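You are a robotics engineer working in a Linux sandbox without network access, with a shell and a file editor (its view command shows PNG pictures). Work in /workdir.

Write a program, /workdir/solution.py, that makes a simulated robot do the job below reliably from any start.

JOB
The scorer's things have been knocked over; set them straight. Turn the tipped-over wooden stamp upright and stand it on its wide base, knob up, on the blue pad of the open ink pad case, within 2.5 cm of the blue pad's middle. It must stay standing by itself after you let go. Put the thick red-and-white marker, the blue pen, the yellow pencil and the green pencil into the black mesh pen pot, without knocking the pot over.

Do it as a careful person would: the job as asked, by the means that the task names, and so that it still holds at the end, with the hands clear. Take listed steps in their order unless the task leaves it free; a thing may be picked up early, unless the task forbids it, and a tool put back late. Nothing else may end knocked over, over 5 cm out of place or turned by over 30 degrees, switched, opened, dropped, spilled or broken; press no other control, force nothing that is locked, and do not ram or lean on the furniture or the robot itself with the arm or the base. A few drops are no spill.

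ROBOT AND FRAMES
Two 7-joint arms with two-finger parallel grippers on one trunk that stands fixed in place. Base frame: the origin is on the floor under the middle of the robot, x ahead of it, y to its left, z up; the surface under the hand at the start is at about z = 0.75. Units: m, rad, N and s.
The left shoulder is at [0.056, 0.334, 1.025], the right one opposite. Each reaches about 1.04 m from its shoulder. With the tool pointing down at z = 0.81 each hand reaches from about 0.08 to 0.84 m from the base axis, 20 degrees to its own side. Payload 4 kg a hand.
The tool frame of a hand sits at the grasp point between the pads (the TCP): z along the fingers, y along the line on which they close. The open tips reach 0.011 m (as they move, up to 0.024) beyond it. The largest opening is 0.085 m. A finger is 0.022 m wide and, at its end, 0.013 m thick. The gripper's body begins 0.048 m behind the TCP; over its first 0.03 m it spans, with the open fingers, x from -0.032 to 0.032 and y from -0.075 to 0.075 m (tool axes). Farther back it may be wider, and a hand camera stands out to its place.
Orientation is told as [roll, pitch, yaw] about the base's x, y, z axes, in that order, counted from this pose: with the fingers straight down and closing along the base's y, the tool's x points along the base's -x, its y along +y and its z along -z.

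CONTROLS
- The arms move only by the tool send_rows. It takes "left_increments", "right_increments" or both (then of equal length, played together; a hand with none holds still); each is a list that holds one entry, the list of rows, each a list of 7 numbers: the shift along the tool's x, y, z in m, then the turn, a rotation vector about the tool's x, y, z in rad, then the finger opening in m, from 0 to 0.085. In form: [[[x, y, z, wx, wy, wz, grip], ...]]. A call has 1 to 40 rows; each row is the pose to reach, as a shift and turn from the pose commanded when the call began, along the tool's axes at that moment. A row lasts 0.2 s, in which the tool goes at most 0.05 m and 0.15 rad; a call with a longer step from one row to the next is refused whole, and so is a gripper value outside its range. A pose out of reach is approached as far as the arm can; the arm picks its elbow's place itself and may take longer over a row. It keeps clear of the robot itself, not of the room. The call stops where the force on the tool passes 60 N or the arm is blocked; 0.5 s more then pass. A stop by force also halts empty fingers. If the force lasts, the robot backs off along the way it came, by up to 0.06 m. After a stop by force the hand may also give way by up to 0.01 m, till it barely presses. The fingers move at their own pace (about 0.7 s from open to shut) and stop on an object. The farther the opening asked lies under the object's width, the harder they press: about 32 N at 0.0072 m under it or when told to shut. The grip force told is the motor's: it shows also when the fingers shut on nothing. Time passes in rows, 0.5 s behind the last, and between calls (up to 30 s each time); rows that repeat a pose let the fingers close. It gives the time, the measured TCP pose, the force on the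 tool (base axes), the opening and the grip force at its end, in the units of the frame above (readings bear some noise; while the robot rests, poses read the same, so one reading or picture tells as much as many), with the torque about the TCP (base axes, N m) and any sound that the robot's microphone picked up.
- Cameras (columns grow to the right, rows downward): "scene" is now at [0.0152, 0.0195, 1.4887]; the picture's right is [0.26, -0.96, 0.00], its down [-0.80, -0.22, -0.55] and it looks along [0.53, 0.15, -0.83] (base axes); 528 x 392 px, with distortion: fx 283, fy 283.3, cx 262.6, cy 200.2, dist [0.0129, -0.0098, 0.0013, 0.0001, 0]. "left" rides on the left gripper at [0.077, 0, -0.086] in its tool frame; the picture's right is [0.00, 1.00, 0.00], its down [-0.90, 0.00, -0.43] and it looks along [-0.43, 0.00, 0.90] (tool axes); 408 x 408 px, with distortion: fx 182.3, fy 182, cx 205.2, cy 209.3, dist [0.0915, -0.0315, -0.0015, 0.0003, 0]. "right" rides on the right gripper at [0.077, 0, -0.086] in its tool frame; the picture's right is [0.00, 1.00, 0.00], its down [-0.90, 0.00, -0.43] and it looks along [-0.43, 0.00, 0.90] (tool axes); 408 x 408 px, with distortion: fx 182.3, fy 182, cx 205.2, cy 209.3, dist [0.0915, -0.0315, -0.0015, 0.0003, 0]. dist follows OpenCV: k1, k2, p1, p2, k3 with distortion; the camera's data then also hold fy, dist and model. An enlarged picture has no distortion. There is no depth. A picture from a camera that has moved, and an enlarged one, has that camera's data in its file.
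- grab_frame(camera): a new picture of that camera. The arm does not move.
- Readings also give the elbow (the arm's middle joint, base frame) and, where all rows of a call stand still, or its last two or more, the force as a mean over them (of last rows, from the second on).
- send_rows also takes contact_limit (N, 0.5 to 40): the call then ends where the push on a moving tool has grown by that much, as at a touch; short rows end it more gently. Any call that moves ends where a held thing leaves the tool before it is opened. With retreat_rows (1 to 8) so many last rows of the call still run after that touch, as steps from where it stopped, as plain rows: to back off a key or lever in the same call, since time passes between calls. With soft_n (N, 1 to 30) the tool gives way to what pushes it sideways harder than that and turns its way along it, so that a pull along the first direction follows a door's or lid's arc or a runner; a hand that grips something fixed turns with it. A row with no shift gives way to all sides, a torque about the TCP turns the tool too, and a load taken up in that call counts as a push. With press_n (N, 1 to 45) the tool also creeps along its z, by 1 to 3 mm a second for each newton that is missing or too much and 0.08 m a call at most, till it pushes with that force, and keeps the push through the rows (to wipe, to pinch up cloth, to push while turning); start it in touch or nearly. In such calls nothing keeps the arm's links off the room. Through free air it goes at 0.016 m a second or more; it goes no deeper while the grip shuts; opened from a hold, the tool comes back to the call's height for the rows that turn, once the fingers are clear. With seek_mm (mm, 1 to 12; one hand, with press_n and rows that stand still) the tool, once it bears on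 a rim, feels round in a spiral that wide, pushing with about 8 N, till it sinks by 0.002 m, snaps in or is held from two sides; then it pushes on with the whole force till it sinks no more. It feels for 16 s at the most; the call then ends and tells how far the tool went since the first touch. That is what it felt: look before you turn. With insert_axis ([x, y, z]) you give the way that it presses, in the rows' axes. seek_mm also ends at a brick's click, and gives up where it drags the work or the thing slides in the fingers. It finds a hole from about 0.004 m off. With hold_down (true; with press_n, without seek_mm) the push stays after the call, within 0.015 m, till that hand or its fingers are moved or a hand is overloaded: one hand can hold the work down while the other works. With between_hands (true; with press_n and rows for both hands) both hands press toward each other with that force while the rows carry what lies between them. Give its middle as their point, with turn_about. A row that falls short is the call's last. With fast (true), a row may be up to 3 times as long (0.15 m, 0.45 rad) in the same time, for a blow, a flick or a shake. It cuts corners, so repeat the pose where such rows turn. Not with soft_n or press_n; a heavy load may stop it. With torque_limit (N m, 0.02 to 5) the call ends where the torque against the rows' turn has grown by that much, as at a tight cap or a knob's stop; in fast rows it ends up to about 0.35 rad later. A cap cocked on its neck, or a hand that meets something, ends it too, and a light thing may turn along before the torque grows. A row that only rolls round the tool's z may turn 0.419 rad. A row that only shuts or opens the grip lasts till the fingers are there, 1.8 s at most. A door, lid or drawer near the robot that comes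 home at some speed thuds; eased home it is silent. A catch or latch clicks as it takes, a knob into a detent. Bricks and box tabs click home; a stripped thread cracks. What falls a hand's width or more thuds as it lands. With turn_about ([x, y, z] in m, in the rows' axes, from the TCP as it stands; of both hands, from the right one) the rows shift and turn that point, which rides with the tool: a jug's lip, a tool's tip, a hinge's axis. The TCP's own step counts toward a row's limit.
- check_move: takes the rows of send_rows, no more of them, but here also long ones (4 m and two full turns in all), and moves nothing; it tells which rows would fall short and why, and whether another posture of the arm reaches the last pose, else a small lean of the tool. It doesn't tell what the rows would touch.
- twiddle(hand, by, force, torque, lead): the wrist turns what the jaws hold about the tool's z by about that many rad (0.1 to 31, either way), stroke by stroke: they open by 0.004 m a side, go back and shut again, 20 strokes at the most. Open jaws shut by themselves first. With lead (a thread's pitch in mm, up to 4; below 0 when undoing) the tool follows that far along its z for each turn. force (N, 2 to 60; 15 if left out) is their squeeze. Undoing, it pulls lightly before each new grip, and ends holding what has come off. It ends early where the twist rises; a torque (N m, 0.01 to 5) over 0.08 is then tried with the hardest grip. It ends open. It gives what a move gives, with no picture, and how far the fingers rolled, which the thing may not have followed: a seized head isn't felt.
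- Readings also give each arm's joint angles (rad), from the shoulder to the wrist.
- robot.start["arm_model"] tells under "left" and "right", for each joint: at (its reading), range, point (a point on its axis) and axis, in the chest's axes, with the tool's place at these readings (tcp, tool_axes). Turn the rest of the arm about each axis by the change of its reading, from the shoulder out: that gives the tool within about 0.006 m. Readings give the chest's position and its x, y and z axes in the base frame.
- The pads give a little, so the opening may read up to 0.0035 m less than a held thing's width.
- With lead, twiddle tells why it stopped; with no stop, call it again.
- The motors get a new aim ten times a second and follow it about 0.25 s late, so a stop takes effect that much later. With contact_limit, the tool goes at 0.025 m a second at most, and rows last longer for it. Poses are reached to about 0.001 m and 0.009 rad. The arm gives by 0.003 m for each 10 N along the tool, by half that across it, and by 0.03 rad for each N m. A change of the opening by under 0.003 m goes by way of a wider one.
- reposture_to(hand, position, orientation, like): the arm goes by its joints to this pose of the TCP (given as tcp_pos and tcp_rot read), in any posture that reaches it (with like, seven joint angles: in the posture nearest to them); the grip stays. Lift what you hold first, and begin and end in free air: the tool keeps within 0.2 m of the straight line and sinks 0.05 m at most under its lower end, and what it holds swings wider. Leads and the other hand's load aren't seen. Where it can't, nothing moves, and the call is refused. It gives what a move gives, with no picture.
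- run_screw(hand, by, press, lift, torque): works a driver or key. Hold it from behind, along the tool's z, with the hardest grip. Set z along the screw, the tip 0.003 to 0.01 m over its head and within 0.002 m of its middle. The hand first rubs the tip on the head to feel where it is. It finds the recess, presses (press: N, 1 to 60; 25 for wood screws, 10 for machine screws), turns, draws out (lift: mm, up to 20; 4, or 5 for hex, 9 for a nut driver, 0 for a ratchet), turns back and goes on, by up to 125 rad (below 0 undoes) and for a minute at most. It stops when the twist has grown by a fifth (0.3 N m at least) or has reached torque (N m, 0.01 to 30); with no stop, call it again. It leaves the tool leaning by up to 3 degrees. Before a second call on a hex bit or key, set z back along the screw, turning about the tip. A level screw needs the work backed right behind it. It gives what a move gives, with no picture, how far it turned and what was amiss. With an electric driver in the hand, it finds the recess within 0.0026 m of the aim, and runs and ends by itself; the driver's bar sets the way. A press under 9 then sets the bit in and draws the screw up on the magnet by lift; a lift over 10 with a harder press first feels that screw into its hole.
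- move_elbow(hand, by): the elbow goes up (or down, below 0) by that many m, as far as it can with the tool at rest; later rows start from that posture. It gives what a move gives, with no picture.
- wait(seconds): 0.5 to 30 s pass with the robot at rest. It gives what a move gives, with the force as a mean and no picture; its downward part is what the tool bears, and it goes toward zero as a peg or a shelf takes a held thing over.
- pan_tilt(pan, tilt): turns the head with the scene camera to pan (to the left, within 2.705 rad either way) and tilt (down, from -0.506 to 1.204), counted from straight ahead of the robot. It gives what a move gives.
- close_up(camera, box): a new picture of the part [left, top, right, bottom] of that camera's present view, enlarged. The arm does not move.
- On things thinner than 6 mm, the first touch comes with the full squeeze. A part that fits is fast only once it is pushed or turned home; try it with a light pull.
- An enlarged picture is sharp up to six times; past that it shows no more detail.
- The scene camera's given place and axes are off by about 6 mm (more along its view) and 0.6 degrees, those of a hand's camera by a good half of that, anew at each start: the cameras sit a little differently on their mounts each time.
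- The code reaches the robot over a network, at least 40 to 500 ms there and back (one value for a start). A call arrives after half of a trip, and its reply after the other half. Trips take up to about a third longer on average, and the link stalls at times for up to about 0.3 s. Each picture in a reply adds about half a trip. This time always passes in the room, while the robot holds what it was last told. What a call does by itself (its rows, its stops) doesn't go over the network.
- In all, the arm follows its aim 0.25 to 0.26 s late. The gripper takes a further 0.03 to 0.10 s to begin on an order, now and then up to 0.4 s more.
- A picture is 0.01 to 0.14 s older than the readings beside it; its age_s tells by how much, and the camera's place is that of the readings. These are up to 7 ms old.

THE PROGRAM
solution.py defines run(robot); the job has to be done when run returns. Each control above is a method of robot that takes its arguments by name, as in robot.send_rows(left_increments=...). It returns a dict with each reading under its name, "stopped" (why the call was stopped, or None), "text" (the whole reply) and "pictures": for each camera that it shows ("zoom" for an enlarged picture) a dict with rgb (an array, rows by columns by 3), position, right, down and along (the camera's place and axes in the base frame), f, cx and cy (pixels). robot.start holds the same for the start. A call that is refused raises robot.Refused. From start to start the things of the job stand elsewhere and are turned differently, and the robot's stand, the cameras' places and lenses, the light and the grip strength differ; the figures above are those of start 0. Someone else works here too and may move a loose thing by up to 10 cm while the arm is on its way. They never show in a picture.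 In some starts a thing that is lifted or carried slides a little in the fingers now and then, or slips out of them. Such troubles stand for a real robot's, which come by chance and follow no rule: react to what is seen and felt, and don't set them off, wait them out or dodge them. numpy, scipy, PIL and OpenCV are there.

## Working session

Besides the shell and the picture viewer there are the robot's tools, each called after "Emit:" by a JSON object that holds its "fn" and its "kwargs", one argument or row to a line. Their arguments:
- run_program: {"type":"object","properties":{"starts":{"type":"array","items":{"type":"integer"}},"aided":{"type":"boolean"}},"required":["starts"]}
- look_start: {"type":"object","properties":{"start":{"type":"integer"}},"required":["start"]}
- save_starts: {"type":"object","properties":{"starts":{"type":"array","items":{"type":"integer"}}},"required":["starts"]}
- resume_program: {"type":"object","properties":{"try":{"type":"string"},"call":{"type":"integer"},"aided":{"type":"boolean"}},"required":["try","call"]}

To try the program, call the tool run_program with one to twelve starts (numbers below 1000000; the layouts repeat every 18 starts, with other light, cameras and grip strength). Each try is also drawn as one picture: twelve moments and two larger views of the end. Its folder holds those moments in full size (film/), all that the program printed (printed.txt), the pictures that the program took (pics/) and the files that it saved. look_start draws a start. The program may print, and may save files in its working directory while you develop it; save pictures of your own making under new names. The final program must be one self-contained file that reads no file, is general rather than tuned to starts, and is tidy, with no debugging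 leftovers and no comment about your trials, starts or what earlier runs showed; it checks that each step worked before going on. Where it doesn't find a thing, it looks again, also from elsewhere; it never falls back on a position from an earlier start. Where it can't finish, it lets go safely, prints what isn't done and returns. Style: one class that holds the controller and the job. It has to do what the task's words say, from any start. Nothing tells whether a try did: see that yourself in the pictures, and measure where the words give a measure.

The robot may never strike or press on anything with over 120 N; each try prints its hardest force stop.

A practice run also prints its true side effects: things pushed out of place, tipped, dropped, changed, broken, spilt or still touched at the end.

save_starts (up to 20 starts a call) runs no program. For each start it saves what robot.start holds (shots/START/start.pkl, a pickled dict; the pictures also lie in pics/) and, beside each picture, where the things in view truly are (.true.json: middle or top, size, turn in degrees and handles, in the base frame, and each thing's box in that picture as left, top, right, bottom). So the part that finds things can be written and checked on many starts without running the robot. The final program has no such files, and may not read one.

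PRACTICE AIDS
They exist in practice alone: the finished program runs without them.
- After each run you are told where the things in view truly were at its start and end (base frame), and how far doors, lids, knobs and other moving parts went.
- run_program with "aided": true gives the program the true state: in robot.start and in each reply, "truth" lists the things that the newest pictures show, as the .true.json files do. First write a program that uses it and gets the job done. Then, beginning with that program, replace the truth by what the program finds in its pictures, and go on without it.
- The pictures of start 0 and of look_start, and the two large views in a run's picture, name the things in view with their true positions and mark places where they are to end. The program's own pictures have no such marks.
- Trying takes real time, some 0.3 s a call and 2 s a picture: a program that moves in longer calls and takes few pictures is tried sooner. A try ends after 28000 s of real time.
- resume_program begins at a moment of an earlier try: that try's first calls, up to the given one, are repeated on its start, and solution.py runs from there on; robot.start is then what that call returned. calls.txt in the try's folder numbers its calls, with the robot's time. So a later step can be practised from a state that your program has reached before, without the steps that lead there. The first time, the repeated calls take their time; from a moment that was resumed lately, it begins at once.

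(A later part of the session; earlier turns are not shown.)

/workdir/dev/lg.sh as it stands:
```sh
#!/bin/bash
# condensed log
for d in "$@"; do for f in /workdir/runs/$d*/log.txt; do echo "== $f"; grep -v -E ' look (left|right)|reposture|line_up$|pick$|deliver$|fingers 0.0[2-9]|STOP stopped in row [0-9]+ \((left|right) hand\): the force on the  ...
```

```bash
cd /workdir; cat dev/part2.py; cat dev/wrap.py
```

```text
from part1 import *
def front_edge(views):
    """Where the dark desk begins, seen against the lighter floor."""
    xs = np.arange(0.28, 0.52, 0.002)
    points = grid(xs, np.arange(-0.5, 0.7, 0.01), [DESK]).reshape(len(xs), -1, 3)
    step = 0
    for view in views:
        near, seen = sample(view, points - 0.004 * AHEAD, COLOURS.index("bright"))
        far, also_seen = sample(view, points + 0.004 * AHEAD, COLOURS.index("bright"))
        step = step + dot(near - far, seen & also_seen)
    return xs[np.argmax(step)]


def resting_poses(name):
    """The ways in which a thing can rest on the desk, at the origin."""
    ways, rest = heading(np.arange(48) * np.pi / 24), (DESK + SHAPES[name].rest) * UP
    if name == POT:
        return [frame(rest, UP, ways[:1])]
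    if name == PAD:
        return [frame(rest, UP, ways)]
    lying = frame(rest, ways, np.cross(ways, UP))
    if name == STAMP:
        return [lying, frame((DESK + 0.008) * UP, UP, ways[:24:2]),
                frame((DESK + 0.03) * UP, ways - 0.24 * UP, UP)]
    return [lying]


def ground(points, pad):
    """The height of the desk, or of the ink pad's case or lid, under the points."""
    if pad is None:
        return DESK
    x, y, _ = np.moveaxis(placed(np.linalg.inv(pad), points), -1, 0)
    long, short = CASE_HALF
    over = (np.abs(x) < long - 0.003) & (np.abs(y - short) < 2 * short - 0.003)
    return DESK + over * np.where(y < short, CASE_HEIGHT - 0.001, 0.006)


def refine(name, pose, views, pad, rng):
    """The best fitting pose near the given one in which the thing is at rest, and its score."""
    body = SHAPES[name].body[::5]
    flat = name in (POT, PAD)
    side = unit(np.cross(pose[:3, 2], UP)) if abs(pose[2, 2]) < 0.9 else np.zeros(3)
    ways = np.array([[*pose[:3, 0 if flat else 2] * [1, 1, 0] * 0.004, 0, 0, 0],
                     [*AHEAD * 0.003, 0, 0, 0], [*LEFT * 0.003, 0, 0, 0],
                     [0, 0, 0, *UP * 0.06], [0, 0, 0, *side * 0.04]])

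    def settled(amounts):
        poses = nudged(pose, amounts @ ways)
        if flat:
            return poses
        points = placed(poses, body)
        return shifted(poses, np.max(ground(points, pad) - points[..., 2], axis=1)[:, None] * UP)

    def score(amounts):
        poses = settled(amounts)
        return match(name, poses, views) - 20 * placed(poses, body.mean(axis=0)[None])[:, 0, 2]

    best = settled(maximise(score, np.ones(len(ways)), rng)[0][None])
    return best[0], match(name, best, views)[0]


def search(name, views, area, pad, rng):
    """The best match for a thing in pictures from one place, and its score.

    area is (x from, x to, y from, y to); pad is the ink pad's pose, if known.
    """
    shape = SHAPES[name]
    spots = grid(np.arange(*area[:2], 0.003), np.arange(*area[2:], 0.003), [0.0])
    starts = []
    for poses in resting_poses(name):
        keys = placed(poses, shape.key[None])[:, 0]
        tints, seen = np.swapaxes([sample(view, spots + keys[0, 2] * UP, COLOURS.index(shape.colour))
                                   for view in views], 0, 1)
        if name == POT:
            seeds = spots[seen.any(axis=0)]
        else:
            seeds = rng.permutation(spots[np.any(tints * seen > 0.5, axis=0)])[:400]
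        if not len(seeds):
            continue
        tries = shifted(poses, seeds[:, None] - keys * [1, 1, 0]).reshape(-1, 4, 4)
        scores = np.concatenate([match(name, tries[i:i + 500], views)
                                 for i in range(0, len(tries), 500)])
        for _ in range(3):
            best = tries[np.argmax(scores)]
            starts.append((scores.max(), best))
            scores[np.abs((tries - best)[:, :3] * [0.02, 0.02, 0.02, 1]).max(axis=(1, 2)) < 0.012] = -1
    starts.sort(key=lambda start: -start[0])
    return max((refine(name, pose, views, pad, rng) for _, pose in starts[:4]),
               key=lambda fit: fit[1], default=(None, 0.0))


def search_in_pot(name, views, pot, rng):
    """The best match for a pen that leans in the pot, and its score."""
    half, radius, _ = PENS[name]
    room = POT_RADIUS - 0.002 - radius

    def leaning(values):
        foot_angle, foot_share, rim_angle, rim_share, lift, end = values.T
        foot = heading(foot_angle) * room * np.clip(foot_share, 0, 1)[:, None]
        foot[:, 2] = 0.004 + np.clip(lift, 0, 0.05)
        rim = heading(rim_angle) * room * np.clip(rim_share, 0, 1)[:, None] + POT_HEIGHT * UP
        axis = unit(rim - foot)
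        return frame(pot[:3, 3] + foot + half * axis, axis * end[:, None], AHEAD)

    def score(values):
        poses = leaning(values)
        return match(name, poses, views) - 6 * poses[:, 2, 3]

    angles = np.arange(36) * np.pi / 18
    tries = grid(angles[::2], [0.3, 0.7, 1], angles, [0.3, 0.65, 1], [0], [-1, 1])
    scores = np.concatenate([score(part) for part in np.array_split(tries, 20)])
    fits = []
    for start in tries[np.argsort(-scores)[:12:3]]:
        step, found = maximise(lambda d, start=start: score(start + d),
                               np.array([0.25, 0.2, 0.1, 0.15, 0.005, 0]), rng)
        fits.append((found, leaning((start + step)[None])))
    _, best = max(fits, key=lambda fit: fit[0])
    return best[0], match(name, best, views)[0]


def refine_held(name, held, tool, view, rng):
    """The pose in the tool of a thing that may have moved in the fingers.

    The camera lies in the plane in which things pivot, so a pen's pivoting shows as a slide.
    """
    axis = held[:3, 2]
    ways = np.array([[*axis * 0.005, 0, 0, 0],
                     np.r_[np.cross(PINCH, LEFT), LEFT] * 0.08 * (name == STAMP),
                     [*LEFT * 0.0015, 0, 0, 0], [0, 0, 0, *np.cross(axis, LEFT) * 0.02]])

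    def score(amounts):
        poses = tool @ nudged(np.eye(4), amounts @ ways) @ held
        return match(name, poses, [view]) - 0.012 * np.abs(amounts).sum(axis=1)

    amounts, found = maximise(score, np.ones(len(ways)), rng)
    return nudged(np.eye(4), amounts[:2] @ ways[:2] * (found > 0.35)) @ held


# ---------------------------------------------------------------- room to move

CELLS = grid(*(corner + CELL * np.arange(count) for corner, count in zip(MAP_CORNER, MAP_SIZE)),
             [DESK]).reshape(*MAP_SIZE, 3)


def cells_under(points):
    index = np.rint((points[..., :2] - MAP_CORNER) / CELL).astype(int)
    return np.clip(index[..., 0], 0, MAP_SIZE[0] - 1), np.clip(index[..., 1], 0, MAP_SIZE[1] - 1)


def disc(radius):
    return cv2.getStructuringElement(cv2.MORPH_ELLIPSE, (2 * round(radius / CELL) + 1,) * 2)


def clutter_in(view, poses):
    """The cells where the view shows something other than the job's things, and all that it shows."""
    bright = COLOURS.index("bright")
    busy = (view.maps[..., :bright].max(axis=2) > 0.3).astype(np.uint8)
    border = busy - cv2.erode(busy, np.ones((3, 3)))
    sharp = cv2.erode(view.maps[..., bright], np.ones((7, 7))) < 0.3
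    count, blobs = cv2.connectedComponents(busy)
    sharpness = np.bincount(blobs.ravel(), (border * (sharp - 0.25)).ravel(), count)
    busy[sharpness[blobs] < 0] = 0  # the sheen on the desk fades out softly
    for name, pose in poses.items():
        spots = pixels(view, placed(pose, SHAPES[name].body))
        if name != POT and np.abs(spots).max() < 2000:
            hull = cv2.convexHull(spots.astype(np.int32))
            cv2.fillConvexPoly(busy, hull, 0)
            cv2.polylines(busy, [hull], True, 0, 7)
    taken, seen = sample(SimpleNamespace(**{**vars(view), "maps": busy[..., None]}),
                         CELLS + 0.6 * CLUTTER_HEIGHT * UP, 0)
    taken = cv2.morphologyEx(taken * seen, cv2.MORPH_OPEN, disc(0.004))
    return cv2.morphologyEx(taken, cv2.MORPH_CLOSE, disc(0.012)) > 0, seen


def reach_of_tips(opening):
    """How far the finger tips stand beyond the TCP; they advance as they shut."""
    return np.sqrt(0.0575 ** 2 - (0.037 - (WIDE_OPEN - opening) / 2) ** 2) - 0.033


def hand_points(opening, pitch):
    """Points on the fingers, the gripper, the wrist and the camera, in the tool frame."""
    tip, gap = reach_of_tips(opening), opening / 2
    finger = [box([-0.011, gap, tip - 0.04], [0.011, gap + 0.011, tip], pitch / 2),
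              box([-0.013, gap, tip - 0.05], [0.013, gap + 0.022, tip - 0.03], pitch),
              box([-0.014, gap, tip - 0.07], [0.014, gap + 0.032, tip - 0.045], pitch),
              box([-0.02, 0, -0.1], [0.02, 0.064 + gap / 4, -0.052], pitch)]
    body = [box([-0.035, -0.04, -0.14], [0.035, 0.04, -0.055], pitch * 1.5),
            box([-0.045, -0.045, -0.35], [0.045, 0.045, -0.14], pitch * 2.5),
            box([0.04, -0.022, -0.11], [0.098, 0.022, -0.068], pitch),
            box([0.03, -0.047, -0.17], [0.085, 0.047, -0.135], pitch * 1.5)]
    return np.vstack(finger + [points * [1, -1, 1] for points in finger] + body)


def depth_in(heights, points):
    """How far the deepest of the points lies under the map of heights."""
    return np.max(heights[cells_under(points)] - points[..., 2], axis=-1)


def crowding(room, poses, points):
    """The cost of having the points, carried by each pose, in or near other things."""
    points = placed(poses, points)
    tight, near, wide = (depth_in(heights, points) for heights in room)
    return (10 * ramp(tight, 0, 0.002) + 10 * ramp(tight, 0, 0.05)
            + 1.5 * ramp(near, -0.002, 0.01) + 0.4 * ramp(wide, -0.002, 0.02))


def strain(hand, paths, roll=None):
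    """The cost of bringing the arm, elbow up, near its limits along each path of the tool.

    roll is the wrist's roll at the start of the path, if the arm is there already.
    """
    x, y, z, position = np.moveaxis(paths[..., :3, :], -1, 0)
    line = position - WRIST * z - SHOULDER * [1, SIDE[hand], 1]
    span, line = np.linalg.norm(line, axis=-1), unit(line)
    above = unit(UP - line * line[..., 2:])
    cosine = np.clip((FOREARM ** 2 + span ** 2 - UPPER_ARM ** 2) / (2 * FOREARM * span), -1, 1)
    forearm = line * cosine[..., None] - above * np.sqrt(1 - cosine ** 2)[..., None]
    side = np.cross(above, line)
    bend = np.arccos(np.clip(dot(forearm, z), -1, 1))
    wring = np.arctan2(dot(z, side), dot(z, np.cross(side, forearm)))
    rolls = np.unwrap(np.arctan2(dot(forearm, y), dot(forearm, x)))
    if roll is not None:
        rolls += 2 * np.pi * np.round((roll - rolls[..., :1]) / (2 * np.pi))
    excess = [(span - 0.67) / 0.022, (0.34 - span) / 0.04, (bend - 1.8) / 0.1, (0.45 - bend) / 0.25,
              (np.abs(wring) - 2.0) / 0.6, (np.abs(rolls) - 2.65) / 0.2]
    return np.sum(np.maximum(excess, 0) ** 2, axis=0).max(axis=-1)


def grasp_options(name, pose, direct):
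    """Tool poses in which to take a thing, the opening for each and a cost.

    The tool leans toward the end that is to be on top, and its camera faces the other end.
    With direct false, the grasps are those that serve to move the thing on the desk.
    """
    axis = pose[:3, 2]
    standing = axis[2] > 0.8
    overs = heading(np.arange(16) * np.pi / 8) if standing else [unit(UP - axis * axis[2])]
    # Top end, lean in degrees, place on the axis, depth of the tips, width, cost.
    if name in PENS:
        half, radius, _ = PENS[name]
        leans = (20, 30, 36, 42) if direct else (0, 20, 35)
        places = half - np.array([0.025, 0.036, 0.048, 0.06] if direct else [0.02, 0.04, 0.06])
        holds = [(end, lean, end * place, (radius - 0.001 - 0.011 * np.sin(np.radians(lean)))
                  / np.cos(np.radians(lean)), 2 * radius,
                  abs(lean - 36 * direct) / 30 + 15 * abs(half - place - 0.036))
                 for end in (1, -1) for lean in leans for place in places]
    else:
        leans = (60, 75, 90) if standing else (30, 38, 46)
        holds = [(1, lean, KNOB, 0.008, 0.033, abs(lean - leans[1]) / 40) for lean in leans]
        if not direct and not standing:
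            holds += [(end, lean * end, 0.01, depth, 2 * BLOCK_HALF[0], 0.5 - 40 * depth)
                      for end in (1, -1) for lean in (0, 12) for depth in (-0.008, 0.002)]
    options = []
    for over in overs:
        for end, lean, place, depth, width, cost in holds:
            cos, sin = np.cos(np.radians(lean)), np.sin(np.radians(lean))
            along = -cos * over - sin * end * axis
            origin = pose[:3, 3] + place * axis + (depth - reach_of_tips(width)) * along
            grasp = frame(origin, along, sin * over - cos * end * axis)
            options += [(grasp, min(width + gap, WIDE_OPEN), cost + extra)
                        for gap, extra in ((0.022, 0), (0.012, 0.6))]
    return options
import sys,pickle,time,traceback; sys.path.insert(0,'/workdir/dev')
import sol
from sol import *
np.set_printoptions(precision=3,suppress=True,linewidth=200)
class Tap:
    def __init__(s,r): s.r=r; s.start=r.start; s.Refused=r.Refused; s.n=0; s.truth={}; s.clock=0; s.log=open('log.txt','w',buffering=1); s.depth=0; s.pics=0; s.minelbow=9; s.note(r.start)
    def say(s,*a): print('%3d %5.1f'%(s.n,s.clock),' '*s.depth,*a,file=s.log)
    def note(s,x):
        s.clock=x.get('clock',s.clock)
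        T=x.get('truth') or []
        pc=[t for t in T if t['name']=='pencil']
        if pc: s.truth['pencils']=pc
        for t in T:
            n={'rubber stamp':STAMP,'pen pot':POT,'marker pen':'marker','pen':'blue pen'}.get(t['name'])
            if t['name']=='ink pad' and 'top' in t: n=PAD
            if n: s.truth[n]=t
    def __getattr__(s,k):
        f=getattr(s.r,k)
        def g(**kw):
            try: x=f(**kw)
            except s.r.Refused as e:
                s.say('REFUSED',k,str(e)[:200]); raise
            s.n+=1; s.note(x)
            if x.get('pictures'): s.pics+=1; s.last=x
            if k=='check_move' and 'every row' not in x['text']: s.say('check',x['text'][:200])
            if x.get('stopped'): s.say('STOP',str(x['stopped'])[:110])
            if 'heard' in x['text']: s.say('HEARD',x['text'][x['text'].index('heard'):][:40].split('\n')[0])
            for h in SIDE:
                e=x.get(h+'_elbow')
                if e is not None and e[2]<min(s.minelbow-0.03,1.0): s.minelbow=e[2]; s.say('ELBOW',h,np.array(e))
            return x
        return g
def ang(T): return f"{np.degrees(np.arccos(np.clip(-T[2,2],-1,1))):.0f}@{np.degrees(np.arctan2(T[1,2],T[0,2])):.0f}"
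def terr(R,name,P):
    T=R.truth; c=placed(P,np.array([[0,0,{STAMP:0.039,POT:0.049}.get(name,0)]]))[0]
    t=T.get(name) or (min(T['pencils'],key=lambda t:np.linalg.norm(t['centre']-c)) if 'pencil' in name and 'pencils' in T else None)
    s=f"{c} tilt {np.degrees(np.arccos(np.clip(P[2,2],-1,1))):.0f}"
    if not t: return s
    e=(c-t.get('centre',t.get('top')))*1000
    return s+f" err {np.round(e).astype(int)} ttilt {t.get('tilt')}"
class Dev(DeskTidier):
    def __init__(s,robot):
        s.V=[]; super().__init__(robot); robot.say('mount',{h:np.round(m*1000,1) for h,m in s.mount.items()})
    def look(s,hand,part=None):
        v=super().look(hand,part); R=s.robot; pic=list(R.last['pictures'].values())[0]
        pickle.dump(dict(pic=pic,tool=s.aim[hand],meas=s.measured(hand),mount=s.mount[hand],hand=hand,truth=dict(R.truth),poses=dict(s.poses),potted=set(s.potted),front=s.front,width=s.width(hand),plan=getattr(s,'last_plan',None)),open(f'v{R.n:03d}.pkl','wb'))
        R.say('look',hand,part); return v
    def spot(s,name,groups,area):
        t0=time.process_time(); r=super().spot(name,groups,area)
        s.robot.say('spot',name,r,('%.2f '%max(match(name,s.poses[name][None],g)[0] for g in groups)+terr(s.robot,name,s.poses[name])) if name in s.poses else '','%.0fs'%(time.process_time()-t0)); return r
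    def plan(s,name):
        p=super().plan(name); s.last_plan=p
        s.robot.say('PLAN',name,None if p is None else f"{p.hand} {p.cost:.1f} {'' if p.direct else 'RELOC'} {ang(p.grasp)}->{ang(p.release)} open {p.opening:.3f} at {p.grasp[:3,3]} to {p.release[:3,3]}"); return p
    def set_fingers(s,hand,o):
        super().set_fingers(hand,o); s.robot.say('fingers',round(o,3),'->',s.width(hand),'tcp',s.measured(hand)[:3,3])
    def follow(s,hand,knots,pace,**l):
        r=super().follow(hand,knots,pace,**l)
        if not r: s.robot.say('follow short by',np.round((s.aim[hand]-knots[-1])[:3,3]*1000),'%.2f rad'%np.linalg.norm(rotation_between(s.aim[hand],knots[-1])),'w',s.width(hand),'F',s.reply[hand+'_force'])
        return r
def traced(name):
    f=getattr(DeskTidier,name)
    def g(s,*a,**k):
        R=s.robot; R.say(name,*[x for x in a if isinstance(x,(str,set))]); R.depth+=1
        r=f(s,*a,**k); R.depth-=1
        if isinstance(r,(bool,np.bool_)): R.say(name,'=',r)
        if name=='check_pot': R.say('potted',s.potted)
        return r
    setattr(Dev,name,g)
for n in ('survey','put_away','pick','deliver','line_up','check_pot','check_pad','reposture'):
    if hasattr(DeskTidier,n): traced(n)
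def run(robot,job=None):
    R=Tap(robot)
    def spy(fn,fmt):
        f=getattr(sol,fn)
        def g(*a,**k):
            r=f(*a,**k); m=fmt(a,r)
            if m: R.say(fn,m)
            return r
        setattr(sol,fn,g)
    spy('search_in_pot',lambda a,r:f"{a[0]} {r[1]:.2f} "+terr(R,a[0],r[0]))
    spy('refine_held',lambda a,r:f"d {np.round((r-a[1])[:3,3]*1000,1)} {np.round(np.degrees(rotation_between(a[1],r)))} {match(a[0],(a[2]@r)[None],[a[3]])[0]:.2f} "+terr(R,a[0],a[2]@r))
    spy('refine',lambda a,r:(f"{a[0]} {r[1]:.2f} d {np.round((r[0]-a[1])[:3,3]*1000)} "+terr(R,a[0],r[0])) if sys._getframe(2).f_code.co_name in ('pick','line_up') else None)
    try:
        d=Dev(R); (job or Dev.work)(d)
    except Exception:
        R.say(traceback.format_exc()); raise
    R.say('END')
```

```bash
cd /workdir; dev/lg.sh 015_start3 | head -330
```

```text
== /workdir/runs/015_start3/log.txt
 0 0.0 mount {'left': array([ 8.5, 1.9, -7. ]), 'right': array([-4. , 1.5, 1.9])}
 0 0.0 survey
 6 17.1 put_away stamp
 9 46.0 spot stamp True 0.99 [0.651 0.214 0.766] tilt 90 err [0 0 0]  1s
 10 46.0 PLAN stamp left 6.8 RELOC 0@-66->0@138 open 0.084 at [0.64 0.241 0.783] to [ 0.593 -0.021 0.783]
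 14 62.5 refine stamp 0.57 d [-1. 2. -0.] [0.649 0.216 0.767] tilt 89 err [-2 2 1] 
 15 64.6 fingers 0.0 -> 0.0622 tcp [0.638 0.24 0.778]
 20 79.4 follow short by [-1. 0. 5.] 0.01 rad w 0.0622 F [0.4, 0.5, 0.1]
 22 82.5 put_away stamp
 25 91.2 spot stamp True 1.00 [ 0.569 -0.002 0.766] tilt 90 err [-1 -1 0]  2s
 26 91.2 PLAN stamp right 0.8 38@-42->52@-8 open 0.055 at [0.546 0.02 0.778] to [0.677 0.112 0.836]
 30 102.9 refine stamp 0.85 d [ 0. 1. -0.] [ 0.569 -0.001 0.766] tilt 90 err [-1 0 0] 
 31 104.5 fingers 0.0 -> 0.0306 tcp [0.546 0.02 0.775]
 37 119.8 refine_held d [ 0.7 -0. 1. ] [ 0. -0. -0.] 0.85 [0.684 0.111 0.819] tilt 0 err [-2 0 0] 
 37 119.8 refine ink pad 0.79 d [-4. 1. 0.] [0.685 0.112 0.765] tilt 0 err [-7 0 1] 
 38 122.5 follow short by [-1. -1. 10.] 0.00 rad w 0.0306 F [0.3, -0.8, 0.4]
 40 125.6 check_pad
 44 136.4 spot ink pad True 0.87 [0.692 0.112 0.765] tilt 0 err [0 0 1]  0s
 44 136.4 spot stamp True 0.96 [0.687 0.111 0.804] tilt 0 err [0 2 1]  1s
 44 136.4 put_away marker
 46 141.6 spot marker True 0.94 [0.519 0.589 0.759] tilt 90 err [1 0 0]  0s
 47 141.6 PLAN marker left 1.1 36@-45->55@-62 open 0.040 at [0.487 0.621 0.777] to [ 0.689 -0.054 0.874]
 51 153.1 refine marker 0.16 d [6. 7. 0.] [0.525 0.596 0.759] tilt 90 err [-72 56 0] 
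 51 153.1 pick = False
 53 156.2 put_away marker
 55 159.1 spot marker True 0.99 [0.598 0.541 0.759] tilt 90 err [1 1 0]  0s
 56 159.1 PLAN marker left 1.0 36@-44->53@-82 open 0.040 at [0.566 0.572 0.777] to [ 0.696 -0.056 0.874]
 59 171.0 follow short by [ 2. -0. 1.] 0.01 rad w 0.0403 F [-0.2, -0.4, 0.2]
 61 172.7 refine marker 0.94 d [-1. -1. 3.] [0.597 0.54 0.762] tilt 87 err [0 0 3] 
 62 174.3 fingers 0.0 -> 0.0168 tcp [0.568 0.572 0.778]
 68 188.1 refine_held d [ 0.6 -0. 0.4] [0. 0. 0.] 0.59 [ 0.695 -0.075 0.921] tilt 177 err [-2 2 -1] 
 68 188.1 refine pen pot 0.61 d [-1. 0. 0.] [ 0.698 -0.072 0.799] tilt 0 err [-2 1 0] 
 71 197.4 check_pot marker
 74 205.9 spot pen pot True 0.78 [ 0.699 -0.073 0.799] tilt 0 err [-1 0 0]  0s
 76 208.2 search_in_pot marker 0.87 [ 0.697 -0.075 0.821] tilt 179 err [-5 -1 0] 
 76 208.2 potted {'marker'}
 76 208.2 put_away blue pen
 79 216.0 spot blue pen True 1.00 [0.635 0.696 0.755] tilt 90 err [0 2 0]  0s
 80 216.0 PLAN blue pen left 8.3 RELOC 0@-57->0@-52 open 0.032 at [0.618 0.722 0.776] to [0.646 0.426 0.776]
 84 229.1 refine blue pen 0.87 d [-1. -4. 0.] [0.634 0.692 0.755] tilt 90 err [-1 -2 0] 
 85 230.7 fingers 0.0 -> 0.0094 tcp [0.618 0.72 0.774]
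 89 241.4 follow short by [-1. -0. 9.] 0.00 rad w 0.0094 F [-0.1, 0.7, 0.0]
 91 244.4 put_away blue pen
 93 247.2 spot blue pen True 1.00 [0.663 0.402 0.755] tilt 90 err [-3 0 0]  0s
 94 247.2 PLAN blue pen left 2.6 36@-53->58@-68 open 0.032 at [0.632 0.443 0.777] to [ 0.684 -0.032 0.885]
 97 258.9 follow short by [-1. -1. 2.] 0.00 rad w 0.0316 F [-0.6, 0.5, 0.4]
 99 260.6 refine blue pen 1.00 d [ 0. -2. 0.] [0.663 0.4 0.755] tilt 90 err [-3 -2 0] 
100 262.2 fingers 0.0 -> 0.0094 tcp [0.631 0.441 0.776]
106 277.9 refine_held d [-0.2 0. -0.1] [0. 0. 0.] 0.67 [ 0.687 -0.051 0.925] tilt 6 err [2 1 0] 
106 277.9 refine pen pot 0.55 d [-2. -0. 0.] [ 0.697 -0.073 0.799] tilt 0 err [-3 0 0] 
109 287.1 check_pot blue pen
113 296.9 spot pen pot True 0.78 [ 0.699 -0.073 0.799] tilt 0 err [-1 0 0]  0s
115 299.3 search_in_pot blue pen 0.70 [ 0.683 -0.054 0.824] tilt 10 err [-1 -3 0] 
115 299.3 search_in_pot marker 0.85 [ 0.698 -0.075 0.821] tilt 178 err [-4 -1 0] 
115 299.3 potted {'marker'}
115 299.3 put_away blue pen
118 309.3 spot blue pen False 0.31 [0.664 0.124 0.77 ] tilt 90 err [-20 175 -54]  0s
120 312.0 spot blue pen False 0.43 [0.664 0.124 0.77 ] tilt 90 err [-20 175 -54]  0s
120 312.0 survey
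126 318.4 spot pen pot False 0.12 [ 0.699 -0.073 0.799] tilt 0 err [-1 0 0]  6s
126 318.4 spot stamp False 0.00 [0.687 0.111 0.804] tilt 0 err [0 2 1]  5s
130 339.4 PLAN blue pen left 3.3 36@-97->55@-90 open 0.032 at [0.675 0.194 0.792] to [ 0.698 -0.031 0.901]
134 353.2 refine blue pen 0.67 d [-0. 0. 2.] [0.669 0.143 0.772] tilt 95 err [-15 194 -52] 
135 354.8 fingers 0.0 -> 0.0001 tcp [0.675 0.194 0.788]
135 354.8 pick = False
137 357.9 put_away blue pen
139 362.2 spot blue pen False 0.58 [0.669 0.143 0.77 ] tilt 90 err [-15 194 -54]  0s
141 364.9 spot blue pen False 0.47 [0.669 0.143 0.77 ] tilt 90 err [-15 194 -54]  0s
141 364.9 survey
147 371.4 spot blue pen False 1s
147 371.4 survey
153 386.7 spot blue pen False 1s
153 386.7 survey
159 400.0 spot blue pen False 1s
159 400.0 survey
165 413.9 spot pen pot False 0.14 [ 0.699 -0.072 0.799] tilt 0 err [-1 1 0]  7s
165 413.9 spot stamp False 0.00 [0.687 0.112 0.804] tilt 0 err [0 3 1]  5s
165 413.9 spot blue pen False 1s
165 413.9 put_away = False
165 413.9 put_away yellow pencil
168 433.7 spot yellow pencil True 0.94 [ 0.627 -0.246 0.754] tilt 90 err [0 0 0]  0s
169 433.7 PLAN yellow pencil right 1.5 36@-58->54@47 open 0.030 at [ 0.592 -0.189 0.777] to [ 0.702 -0.08 0.916]
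172 447.5 follow short by [-0. -1. 2.] 0.01 rad w 0.0297 F [-0.3, -0.1, 0.9]
174 449.2 refine yellow pencil 0.97 d [-0. 0. 1.] [ 0.627 -0.246 0.755] tilt 89 err [0 0 1] 
175 450.8 fingers 0.0 -> 0.0065 tcp [ 0.591 -0.191 0.779]
177 455.8 STOP stopped in row 12 (right hand): the held thing left the tool; the commanded pose is now the measured one
177 455.8 follow short by [ 5. -64. -158.] 1.54 rad w 0.0003 F [-0.3, -0.7, 0.2]
179 459.0 check_pot yellow pencil
181 462.4 spot pen pot True 0.77 [ 0.699 -0.073 0.799] tilt 0 err [-1 0 0]  0s
183 464.7 search_in_pot yellow pencil 0.13 [ 0.702 -0.089 0.824] tilt 36 err [-56 147 70] 
183 464.7 search_in_pot marker 0.87 [ 0.697 -0.075 0.821] tilt 178 err [-5 -1 0] 
183 464.7 potted {'marker'}
183 464.7 put_away yellow pencil
185 469.9 spot yellow pencil True 0.91 [ 0.759 -0.238 0.754] tilt 90 err [ 1 -2 0]  0s
186 469.9 PLAN yellow pencil right 24.7 20@85->80@-39 open 0.030 at [ 0.756 -0.272 0.778] to [ 0.659 -0.042 0.884]
189 484.1 follow short by [-1. 1. 2.] 0.00 rad w 0.03 F [0.5, -0.7, 0.5]
191 485.8 refine yellow pencil 1.00 d [-1. 1. 2.] [ 0.758 -0.237 0.756] tilt 88 err [ 0 -1 2] 
192 487.4 fingers 0.0 -> 0.0068 tcp [ 0.756 -0.272 0.778]
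197 500.7 refine_held d [-1.4 -0. -0.5] [0. 0. 0.] 0.66 [ 0.661 -0.059 0.939] tilt 16 err [-4 2 1] 
197 500.7 refine pen pot 0.36 d [-2. -0. 0.] [ 0.697 -0.073 0.799] tilt 0 err [-3 0 0] 
198 505.9 follow short by [-5. -2. 20.] 0.01 rad w 0.0068 F [-0.1, -0.1, 1.6]
200 508.7 check_pot yellow pencil
203 516.2 spot pen pot True 0.70 [ 0.699 -0.073 0.799] tilt 0 err [-1 0 0]  0s
205 518.4 search_in_pot yellow pencil 0.76 [ 0.685 -0.055 0.828] tilt 33 err [-2 3 1] 
205 518.4 search_in_pot marker 0.86 [ 0.698 -0.075 0.821] tilt 179 err [-4 -1 -1] 
205 518.4 potted {'yellow pencil', 'marker'}
205 518.4 put_away green pencil
207 523.0 spot green pencil True 0.95 [ 0.531 -0.117 0.754] tilt 90 err [-1 -2 0]  0s
208 523.0 PLAN green pencil right 2.0 36@107->60@-36 open 0.030 at [ 0.55 -0.181 0.777] to [ 0.699 -0.044 0.911]
211 537.2 follow short by [-0. -1. 2.] 0.00 rad w 0.0297 F [-0.5, -0.2, 0.2]
213 538.9 refine green pencil 0.90 d [ 1. -3. 1.] [ 0.532 -0.121 0.755] tilt 91 err [ 0 -6 1] 
214 540.5 fingers 0.0 -> 0.0076 tcp [ 0.55 -0.182 0.777]
219 554.5 refine_held d [ 3.6 -0. 2.6] [0. 0. 0.] 0.69 [ 0.718 -0.052 0.935] tilt 10 err [-1 0 1] 
219 554.5 refine pen pot 0.42 d [-1. -1. 0.] [ 0.699 -0.074 0.799] tilt 0 err [-1 -1 0] 
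222 563.9 check_pot green pencil
225 570.9 spot pen pot True 0.75 [ 0.699 -0.073 0.799] tilt 0 err [-1 0 0]  0s
227 573.1 search_in_pot yellow pencil 0.74 [ 0.684 -0.055 0.828] tilt 33 err [-2 4 1] 
227 573.1 search_in_pot marker 0.87 [ 0.697 -0.076 0.821] tilt 178 err [-4 -1 -1] 
227 573.1 search_in_pot green pencil 0.39 [ 0.7 -0.052 0.827] tilt 34 err [-2 0 -1] 
227 573.1 potted {'yellow pencil', 'marker'}
227 573.1 put_away green pencil
229 578.7 spot green pencil False -0.09 [ 0.718 -0.068 0.847] tilt 10 err [ 16 -16 19]  0s
231 581.2 spot green pencil False -0.05 [ 0.718 -0.068 0.847] tilt 10 err [ 16 -16 19]  0s
231 581.2 survey
237 587.0 spot blue pen False 1s
237 587.0 spot green pencil False 0s
237 587.0 survey
243 601.2 spot blue pen False 1s
243 601.2 spot green pencil False 0s
243 601.2 survey
249 619.6 spot blue pen False 1s
249 619.6 spot green pencil False 0s
249 619.6 survey
255 633.4 spot pen pot False 0.18 [ 0.698 -0.072 0.799] tilt 0 err [-2 1 0]  7s
255 633.4 spot stamp False 0.00 [0.687 0.112 0.804] tilt 0 err [0 3 1]  7s
255 633.4 spot blue pen False 1s
255 633.4 spot green pencil False 0s
255 633.4 put_away = False
255 633.4 check_pad
258 656.9 spot ink pad True 0.89 [0.692 0.112 0.765] tilt 0 err [0 0 1]  0s
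258 656.9 spot stamp True 0.93 [0.687 0.11 0.804] tilt 0 err [0 1 1]  1s
258 656.9 put_away blue pen
258 656.9 survey
264 664.7 spot blue pen False 1s
264 664.7 spot green pencil False 1s
264 664.7 survey
270 681.2 spot blue pen False 1s
270 681.2 spot green pencil False 0s
270 681.2 survey
276 698.3 spot blue pen False 1s
276 698.3 spot green pencil False 0s
276 698.3 survey
282 712.2 spot pen pot False 0.25 [ 0.698 -0.072 0.799] tilt 0 err [-2 1 0]  6s
282 712.2 spot stamp False 0.00 [0.686 0.112 0.804] tilt 0 err [-1 3 1]  6s
282 712.2 spot green pencil False 0s
286 734.2 PLAN blue pen left 3.5 36@-97->50@10 open 0.032 at [0.676 0.205 0.792] to [ 0.698 -0.076 0.911]
290 749.4 refine blue pen 0.63 d [-0. -9. -0.] [0.669 0.134 0.77 ] tilt 90 err [-17 184 -54] 
290 749.4 pick = False
292 752.5 put_away blue pen
294 756.8 spot blue pen False 0.57 [0.669 0.143 0.77 ] tilt 90 err [-17 193 -54]  1s
296 759.6 spot blue pen False 0.53 [0.669 0.143 0.77 ] tilt 90 err [-17 193 -54]  1s
296 759.6 survey
302 766.6 spot blue pen False 2s
302 766.6 spot green pencil False 1s
302 766.6 survey
308 783.3 spot blue pen False 1s
308 783.3 spot green pencil False 0s
308 783.3 survey
314 805.3 spot blue pen False 1s
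314 805.3 spot green pencil False 0s
314 805.3 survey
320 819.6 spot pen pot False 0.20 [ 0.698 -0.072 0.799] tilt 0 err [-2 1 0]  6s
320 819.6 spot stamp False 0.00 [0.687 0.112 0.804] tilt 0 err [0 3 1]  4s
320 819.6 spot blue pen False 1s
320 819.6 spot green pencil False 0s
320 819.6 put_away = False
320 819.6 put_away green pencil
320 819.6 survey
326 839.0 spot green pencil False 0s
326 839.0 survey
332 853.4 spot blue pen False 0.25 [0.691 0.071 0.773] tilt 98 err [ 5 121 -51]  1s
332 853.4 spot green pencil False 0s
332 853.4 survey
338 873.7 spot blue pen False 0.14 [0.691 0.071 0.773] tilt 98 err [ 5 121 -51]  1s
338 873.7 spot green pencil False 0s
338 873.7 survey
344 885.6 spot pen pot False 0.24 [ 0.699 -0.072 0.799] tilt 0 err [-1 1 0]  6s
344 885.6 spot stamp False 0.00 [0.686 0.111 0.804] tilt 0 err [-1 2 1]  4s
344 885.6 spot blue pen False 0.00 [0.691 0.071 0.773] tilt 98 err [ 5 121 -51]  1s
344 885.6 spot green pencil False 0s
344 885.6 put_away = False
344 885.6 check_pad
347 905.6 spot ink pad True 0.89 [0.692 0.113 0.765] tilt 0 err [0 1 1]  0s
347 905.6 spot stamp True 0.98 [0.687 0.111 0.804] tilt 0 err [0 2 1]  1s
348 910.4 END
```

```bash
cd /workdir; for s in 1 4 5 7 10 11 15 17; do echo "=== $s"; grep -E 'PLAN|False|STOP|HEARD|search_in_pot|check |ELBOW|REFUSED|survey|END' runs/015_start$s/log.txt | grep -v 'force on the tool changed by as' | sed -E 's/ +/ /g; s/ttilt [A-Za-z0-9]+//; s/ at \[.*//; s/search_in_pot/sip/; s/\[ ?0\.[0-9]+ +-?0\.[0-9]+ +0\.[0-9]+ ?\]//' | cut -c1-110; done
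```

```text
=== 1
 0 0.0 survey
 10 50.4 PLAN stamp left 6.4 RELOC 0@-69->0@-139 open 0.084
 13 68.7 pick = False
 18 75.8 PLAN stamp left 6.1 RELOC 0@-70->0@-165 open 0.084
 35 137.1 PLAN stamp left 6.1 RELOC 0@-166->0@-140 open 0.084
 51 182.4 PLAN stamp left 2.5 46@40->44@-86 open 0.055
 70 234.3 PLAN marker right 1.1 36@66->60@-58 open 0.040
 89 286.4 sip marker 0.59  tilt 2 err [1 0 0] 
 95 302.9 PLAN blue pen left 3.0 36@-46->59@-85 open 0.032
114 359.4 sip marker 0.57  tilt 2 err [ 1 1 -1] 
114 359.4 sip blue pen 0.73  tilt 149 err [-1 1 2] 
118 372.4 PLAN yellow pencil left 2.2 36@-13->48@-77 open 0.030
138 429.3 sip yellow pencil 0.68  tilt 148 err [ 2 -3 1] 
138 429.3 sip marker 0.58  tilt 2 err [ 2 1 -1] 
138 429.3 sip blue pen 0.72  tilt 149 err [-1 0 2] 
141 435.5 PLAN green pencil right 3.6 36@91->56@-70 open 0.030
160 490.7 sip yellow pencil 0.71  tilt 148 err [ 1 -2 0] 
160 490.7 sip marker 0.54  tilt 4 err [ 1 0 -1] 
160 490.7 sip green pencil 0.92  tilt 149 err [-1 -1 0] 
160 490.7 sip blue pen 0.75  tilt 151 err [-3 -1 3] 
164 511.8 END
=== 4
 0 0.0 survey
 10 48.4 PLAN stamp left 7.0 RELOC 0@-70->0@-127 open 0.084
 24 88.0 PLAN stamp left 1.4 38@53->52@-46 open 0.055
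 44 132.7 PLAN marker left 1.3 36@-15->44@-81 open 0.040
 65 184.7 sip marker 0.80  tilt 158 err [-1 0 -3] 
 69 193.1 PLAN blue pen left 3.3 20@-16->60@-74 open 0.032
 90 247.6 sip marker 0.84  tilt 158 err [-2 0 -3] 
 90 247.6 sip blue pen 0.83  tilt 151 err [-1 -1 3] 
 94 261.2 PLAN yellow pencil left 4.2 42@-84->42@16 open 0.030
113 312.1 sip yellow pencil 0.90  tilt 147 err [0 0 0] 
113 312.1 sip marker 0.80  tilt 160 err [-2 -1 -3] 
113 312.1 sip blue pen 0.82  tilt 151 err [ 0 -2 3] 
117 326.1 PLAN green pencil left 3.3 42@-6->48@-68 open 0.030
138 379.5 sip yellow pencil 0.78  tilt 156 err [-12 -5 6] 
138 379.5 sip green pencil 0.83  tilt 36 err [ 1 0 -2] 
138 379.5 sip marker 0.72  tilt 162 err [-4 -2 -2] 
138 379.5 sip blue pen 0.81  tilt 156 err [ 5 -4 6] 
142 397.6 END
=== 5
 0 0.0 survey
 10 46.1 PLAN stamp left 6.6 RELOC 0@-68->0@-166 open 0.084
 26 94.7 PLAN stamp left 0.9 38@11->52@-10 open 0.055
 46 140.1 PLAN marker left 1.3 36@-61->54@-72 open 0.040
 51 152.6 pick = False
 56 158.6 PLAN marker left 1.5 30@-46->63@-91 open 0.040
 63 179.1 STOP stopped in row 26 (left hand): the held thing left the tool; the commanded pose is now the meas
 70 191.3 sip marker 0.02  tilt 31 err [ -68 -380 48] 
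 73 194.9 PLAN marker right 4.1 16@74->67@-80 open 0.030
 92 238.1 sip marker 0.66  tilt 2 err [-3 0 4] 
 96 245.1 PLAN blue pen left 2.9 20@7->70@-91 open 0.032
103 260.7 pick = False
108 265.4 PLAN blue pen left 3.3 20@9->73@-77 open 0.032
129 315.0 sip blue pen 0.80  tilt 33 err [ 3 -1 0] 
129 315.0 sip marker 0.60  tilt 2 err [-2 1 -1] 
132 319.8 PLAN yellow pencil right 1.7 36@99->61@-77 open 0.030
150 367.3 sip yellow pencil 0.70  tilt 148 err [1 2 2] 
150 367.3 sip blue pen 0.65  tilt 31 err [ 2 -1 1] 
150 367.3 sip marker 0.59  tilt 3 err [-2 -1 -1] 
153 372.6 PLAN green pencil right 5.0 20@-14->60@92 open 0.030
161 391.2 STOP stopped in row 8 (right hand): the held thing left the tool; the commanded pose is now the meas
167 398.4 sip yellow pencil 0.66  tilt 147 err [0 0 1] 
167 398.4 sip blue pen 0.62  tilt 32 err [ 2 -2 0] 
167 398.4 sip marker 0.59  tilt 2 err [-2 -1 -1] 
167 398.4 sip green pencil 0.22  tilt 147 err [2 4 1] 
170 404.8 PLAN green pencil right 6.0 20@-16->54@88 open 0.030
188 449.2 sip yellow pencil 0.68  tilt 147 err [1 1 1] 
188 449.2 sip blue pen 0.65  tilt 31 err [ 2 -1 1] 
188 449.2 sip marker 0.58  tilt 2 err [-3 -1 -1] 
188 449.2 sip green pencil 0.63  tilt 34 err [ 0 0 -3] 
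192 468.4 END
=== 7
 0 0.0 survey
 6 16.9 spot green pencil False 0s
 10 46.1 PLAN stamp left 5.9 RELOC 1@-80->1@-144 open 0.084
 25 84.7 PLAN stamp left 0.6 38@35->52@38 open 0.055
 45 126.7 PLAN marker left 1.3 36@-56->51@-101 open 0.040
 65 173.8 sip marker 0.53  tilt 1 err [0 0 0] 
 69 180.7 PLAN blue pen left 3.5 36@58->62@-109 open 0.032
 88 230.0 sip blue pen 0.42  tilt 7 err [ 3 -2 10] 
 88 230.0 sip marker 0.63  tilt 1 err [ 0 0 -1] 
 91 235.2 PLAN yellow pencil right 2.2 30@82->52@-43 open 0.030
110 280.4 sip blue pen 0.46  tilt 17 err [15 1 8] 
110 280.4 sip yellow pencil 0.70  tilt 150 err [-1 1 -2] 
110 280.4 sip marker 0.65  tilt 3 err [-1 0 -1] 
110 280.4 survey
116 288.4 spot stamp False 0.04  tilt 0 err [ 0 2 -1]  5s
120 298.5 check right hand would fall short: row 36, 37 (row 36: joint 1, 6 at its end (1 is at the shoulder);
121 298.5 PLAN green pencil right 3.6 36@-126->54@96 open 0.030
140 343.9 sip blue pen 0.50  tilt 29 err [25 1 6] 
140 343.9 sip green pencil 0.70  tilt 150 err [ 4 2 -4] 
140 343.9 sip yellow pencil 0.70  tilt 150 err [-1 0 -2] 
140 343.9 sip marker 0.66  tilt 2 err [-1 0 -1] 
144 360.1 END
=== 10
 0 0.0 survey
 11 52.2 PLAN stamp right 0.6 38@111->52@-108 open 0.055
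 30 94.2 PLAN marker left 1.5 36@-83->58@-127 open 0.040
 49 142.4 sip marker 0.77  tilt 21 err [ 1 -1 -3] 
 53 149.1 PLAN blue pen left 2.2 36@-48->50@-84 open 0.032
 74 200.7 sip blue pen 0.76  tilt 6 err [ 7 -1 4] 
 74 200.7 sip marker 0.72  tilt 20 err [ 1 1 -3] 
 77 207.9 PLAN yellow pencil right 2.1 36@-95->56@74 open 0.030
 87 238.1 line_up = False
 89 240.9 spot pen pot False -0.19  tilt 0 err [1 1 0]  1s
 98 259.3 PLAN yellow pencil right 1.5 36@88->39@-57 open 0.030
117 307.3 sip blue pen 0.86  tilt 5 err [12 4 13] 
117 307.3 sip marker 0.64  tilt 20 err [ 3 1 -3] 
117 307.3 sip yellow pencil 0.92  tilt 147 err [ 1 2 -1] 
120 313.9 PLAN green pencil right 16.3 20@176->84@65 open 0.030
139 370.4 spot pen pot False 0.37  tilt 0 err [1 1 0]  1s
142 374.7 sip blue pen 0.92  tilt 170 err [ 4 3 12] 
142 374.7 sip marker 0.71  tilt 21 err [ 5 2 -2] 
142 374.7 sip yellow pencil 0.86  tilt 153 err [ 2 -2 5] 
142 374.7 sip green pencil 0.84  tilt 36 err [ 2 -1 -1] 
145 388.8 END
=== 11
 0 0.0 survey
 10 50.4 PLAN stamp left 0.3 15@-90->15@-99 open 0.055
 28 97.0 PLAN marker left 5.5 36@173->57@-67 open 0.040
 34 116.7 pick = False
 40 128.7 PLAN marker left 6.2 RELOC 0@167->0@95 open 0.040
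 56 176.7 PLAN marker right 0.7 36@95->47@-76 open 0.040
 74 228.0 sip marker 0.77  tilt 17 err [-1 3 -3] 
 78 236.3 PLAN blue pen left 1.7 36@-33->51@-80 open 0.032
 97 292.8 sip blue pen 0.84  tilt 34 err [2 0 0] 
 97 292.8 sip marker 0.62  tilt 17 err [ 0 3 -3] 
100 299.0 PLAN yellow pencil right 1.7 36@81->53@-52 open 0.030
119 352.0 sip blue pen 0.78  tilt 34 err [1 1 0] 
119 352.0 sip marker 0.64  tilt 17 err [-1 2 -2] 
119 352.0 sip yellow pencil 0.91  tilt 148 err [-1 1 1] 
122 359.0 PLAN green pencil right 2.8 36@-59->64@87 open 0.030
140 412.4 sip blue pen 0.67  tilt 33 err [1 1 1] 
140 412.4 sip marker 0.62  tilt 17 err [-1 3 -2] 
140 412.4 sip green pencil 0.80  tilt 149 err [-1 2 1] 
140 412.4 sip yellow pencil 0.92  tilt 147 err [0 2 2] 
144 432.4 END
=== 15
 0 0.0 survey
 10 47.6 PLAN stamp left 12.8 RELOC 6@144->6@33 open 0.074
 27 96.5 PLAN stamp left 0.4 38@33->52@-117 open 0.055
 30 106.9 pick = False
 37 125.2 PLAN stamp left 0.5 38@32->52@-117 open 0.055
 57 167.2 PLAN marker left 1.1 36@-66->57@-89 open 0.040
 77 215.2 sip marker 0.65  tilt 179 err [ 0 -1 0] 
 81 221.9 PLAN blue pen left 4.9 20@28->73@-90 open 0.032
 88 238.3 STOP stopped in row 9 (left hand): the held thing left the tool; the commanded pose is now the measu
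 95 249.1 sip marker 0.64  tilt 177 err [-4 -1 0] 
 95 249.1 sip blue pen 0.17  tilt 155 err [ 99 -807 62] 
 99 255.9 PLAN blue pen left 5.0 20@33->70@-81 open 0.032
120 306.3 sip marker 0.63  tilt 179 err [ 0 0 -1] 
120 306.3 sip blue pen 0.61  tilt 32 err [ 5 -1 0] 
123 310.4 check right hand would fall short: row 34, 35, 36, 37 (row 34: joint 1, 6 at its end (1 is at the sh
124 310.4 check right hand would fall short: row 33, 34, 35, 36, 37 (row 33: joint 1, 6 at its end (1 is at th
125 310.4 PLAN yellow pencil right 4.5 20@5->66@76 open 0.030
145 356.4 sip marker 0.65  tilt 179 err [ 0 -2 -1] 
145 356.4 sip blue pen 0.61  tilt 6 err [-4 15 11] 
145 356.4 sip yellow pencil 0.92  tilt 144 err [ 3 -1 -1] 
148 361.9 check right hand would fall short: row 31, 32, 33, 34, 35, 36, 37 (row 31: joint 1 at its end (1 is 
149 361.9 PLAN green pencil right 2.4 36@88->52@-31 open 0.030
168 410.4 sip marker 0.68  tilt 168 err [-2 -2 -1] 
168 410.4 sip blue pen 0.68  tilt 10 err [-4 13 10] 
168 410.4 sip green pencil 0.97  tilt 146 err [ 2 0 -1] 
168 410.4 sip yellow pencil 0.86  tilt 27 err [-8 -3 6] 
172 426.9 END
=== 17
 0 0.0 survey
 10 47.8 PLAN stamp left 8.1 RELOC 12@147->12@32 open 0.084
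 13 62.4 pick = False
 18 68.1 PLAN stamp left 6.7 RELOC 0@-33->0@73 open 0.084
 32 104.7 PLAN stamp left 2.7 38@-107->52@-51 open 0.055
 52 153.5 PLAN marker left 1.2 36@106->51@-79 open 0.040
 72 207.5 sip marker 0.68  tilt 178 err [-6 0 1] 
 76 214.7 PLAN blue pen left 4.1 30@44->66@-111 open 0.032
 87 248.7 ELBOW left 
 89 255.2 ELBOW left 
 96 269.2 sip marker 0.67  tilt 178 err [-4 -1 -1] 
 96 269.2 sip blue pen 0.60  tilt 20 err [-7 3 8] 
 99 274.8 PLAN yellow pencil right 1.2 36@-107->54@70 open 0.030
118 324.8 sip marker 0.62  tilt 178 err [-5 -1 -1] 
118 324.8 sip blue pen 0.58  tilt 24 err [-7 3 6] 
118 324.8 sip yellow pencil 0.87  tilt 152 err [-1 1 0] 
121 330.7 PLAN green pencil right 2.7 36@118->60@-43 open 0.030
141 386.6 sip marker 0.62  tilt 178 err [-6 0 0] 
141 386.6 sip blue pen 0.58  tilt 25 err [-8 3 6] 
141 386.6 sip green pencil 0.75  tilt 152 err [0 1 2] 
141 386.6 sip yellow pencil 0.85  tilt 31 err [ 0 -2 -2] 
145 403.4 END
```

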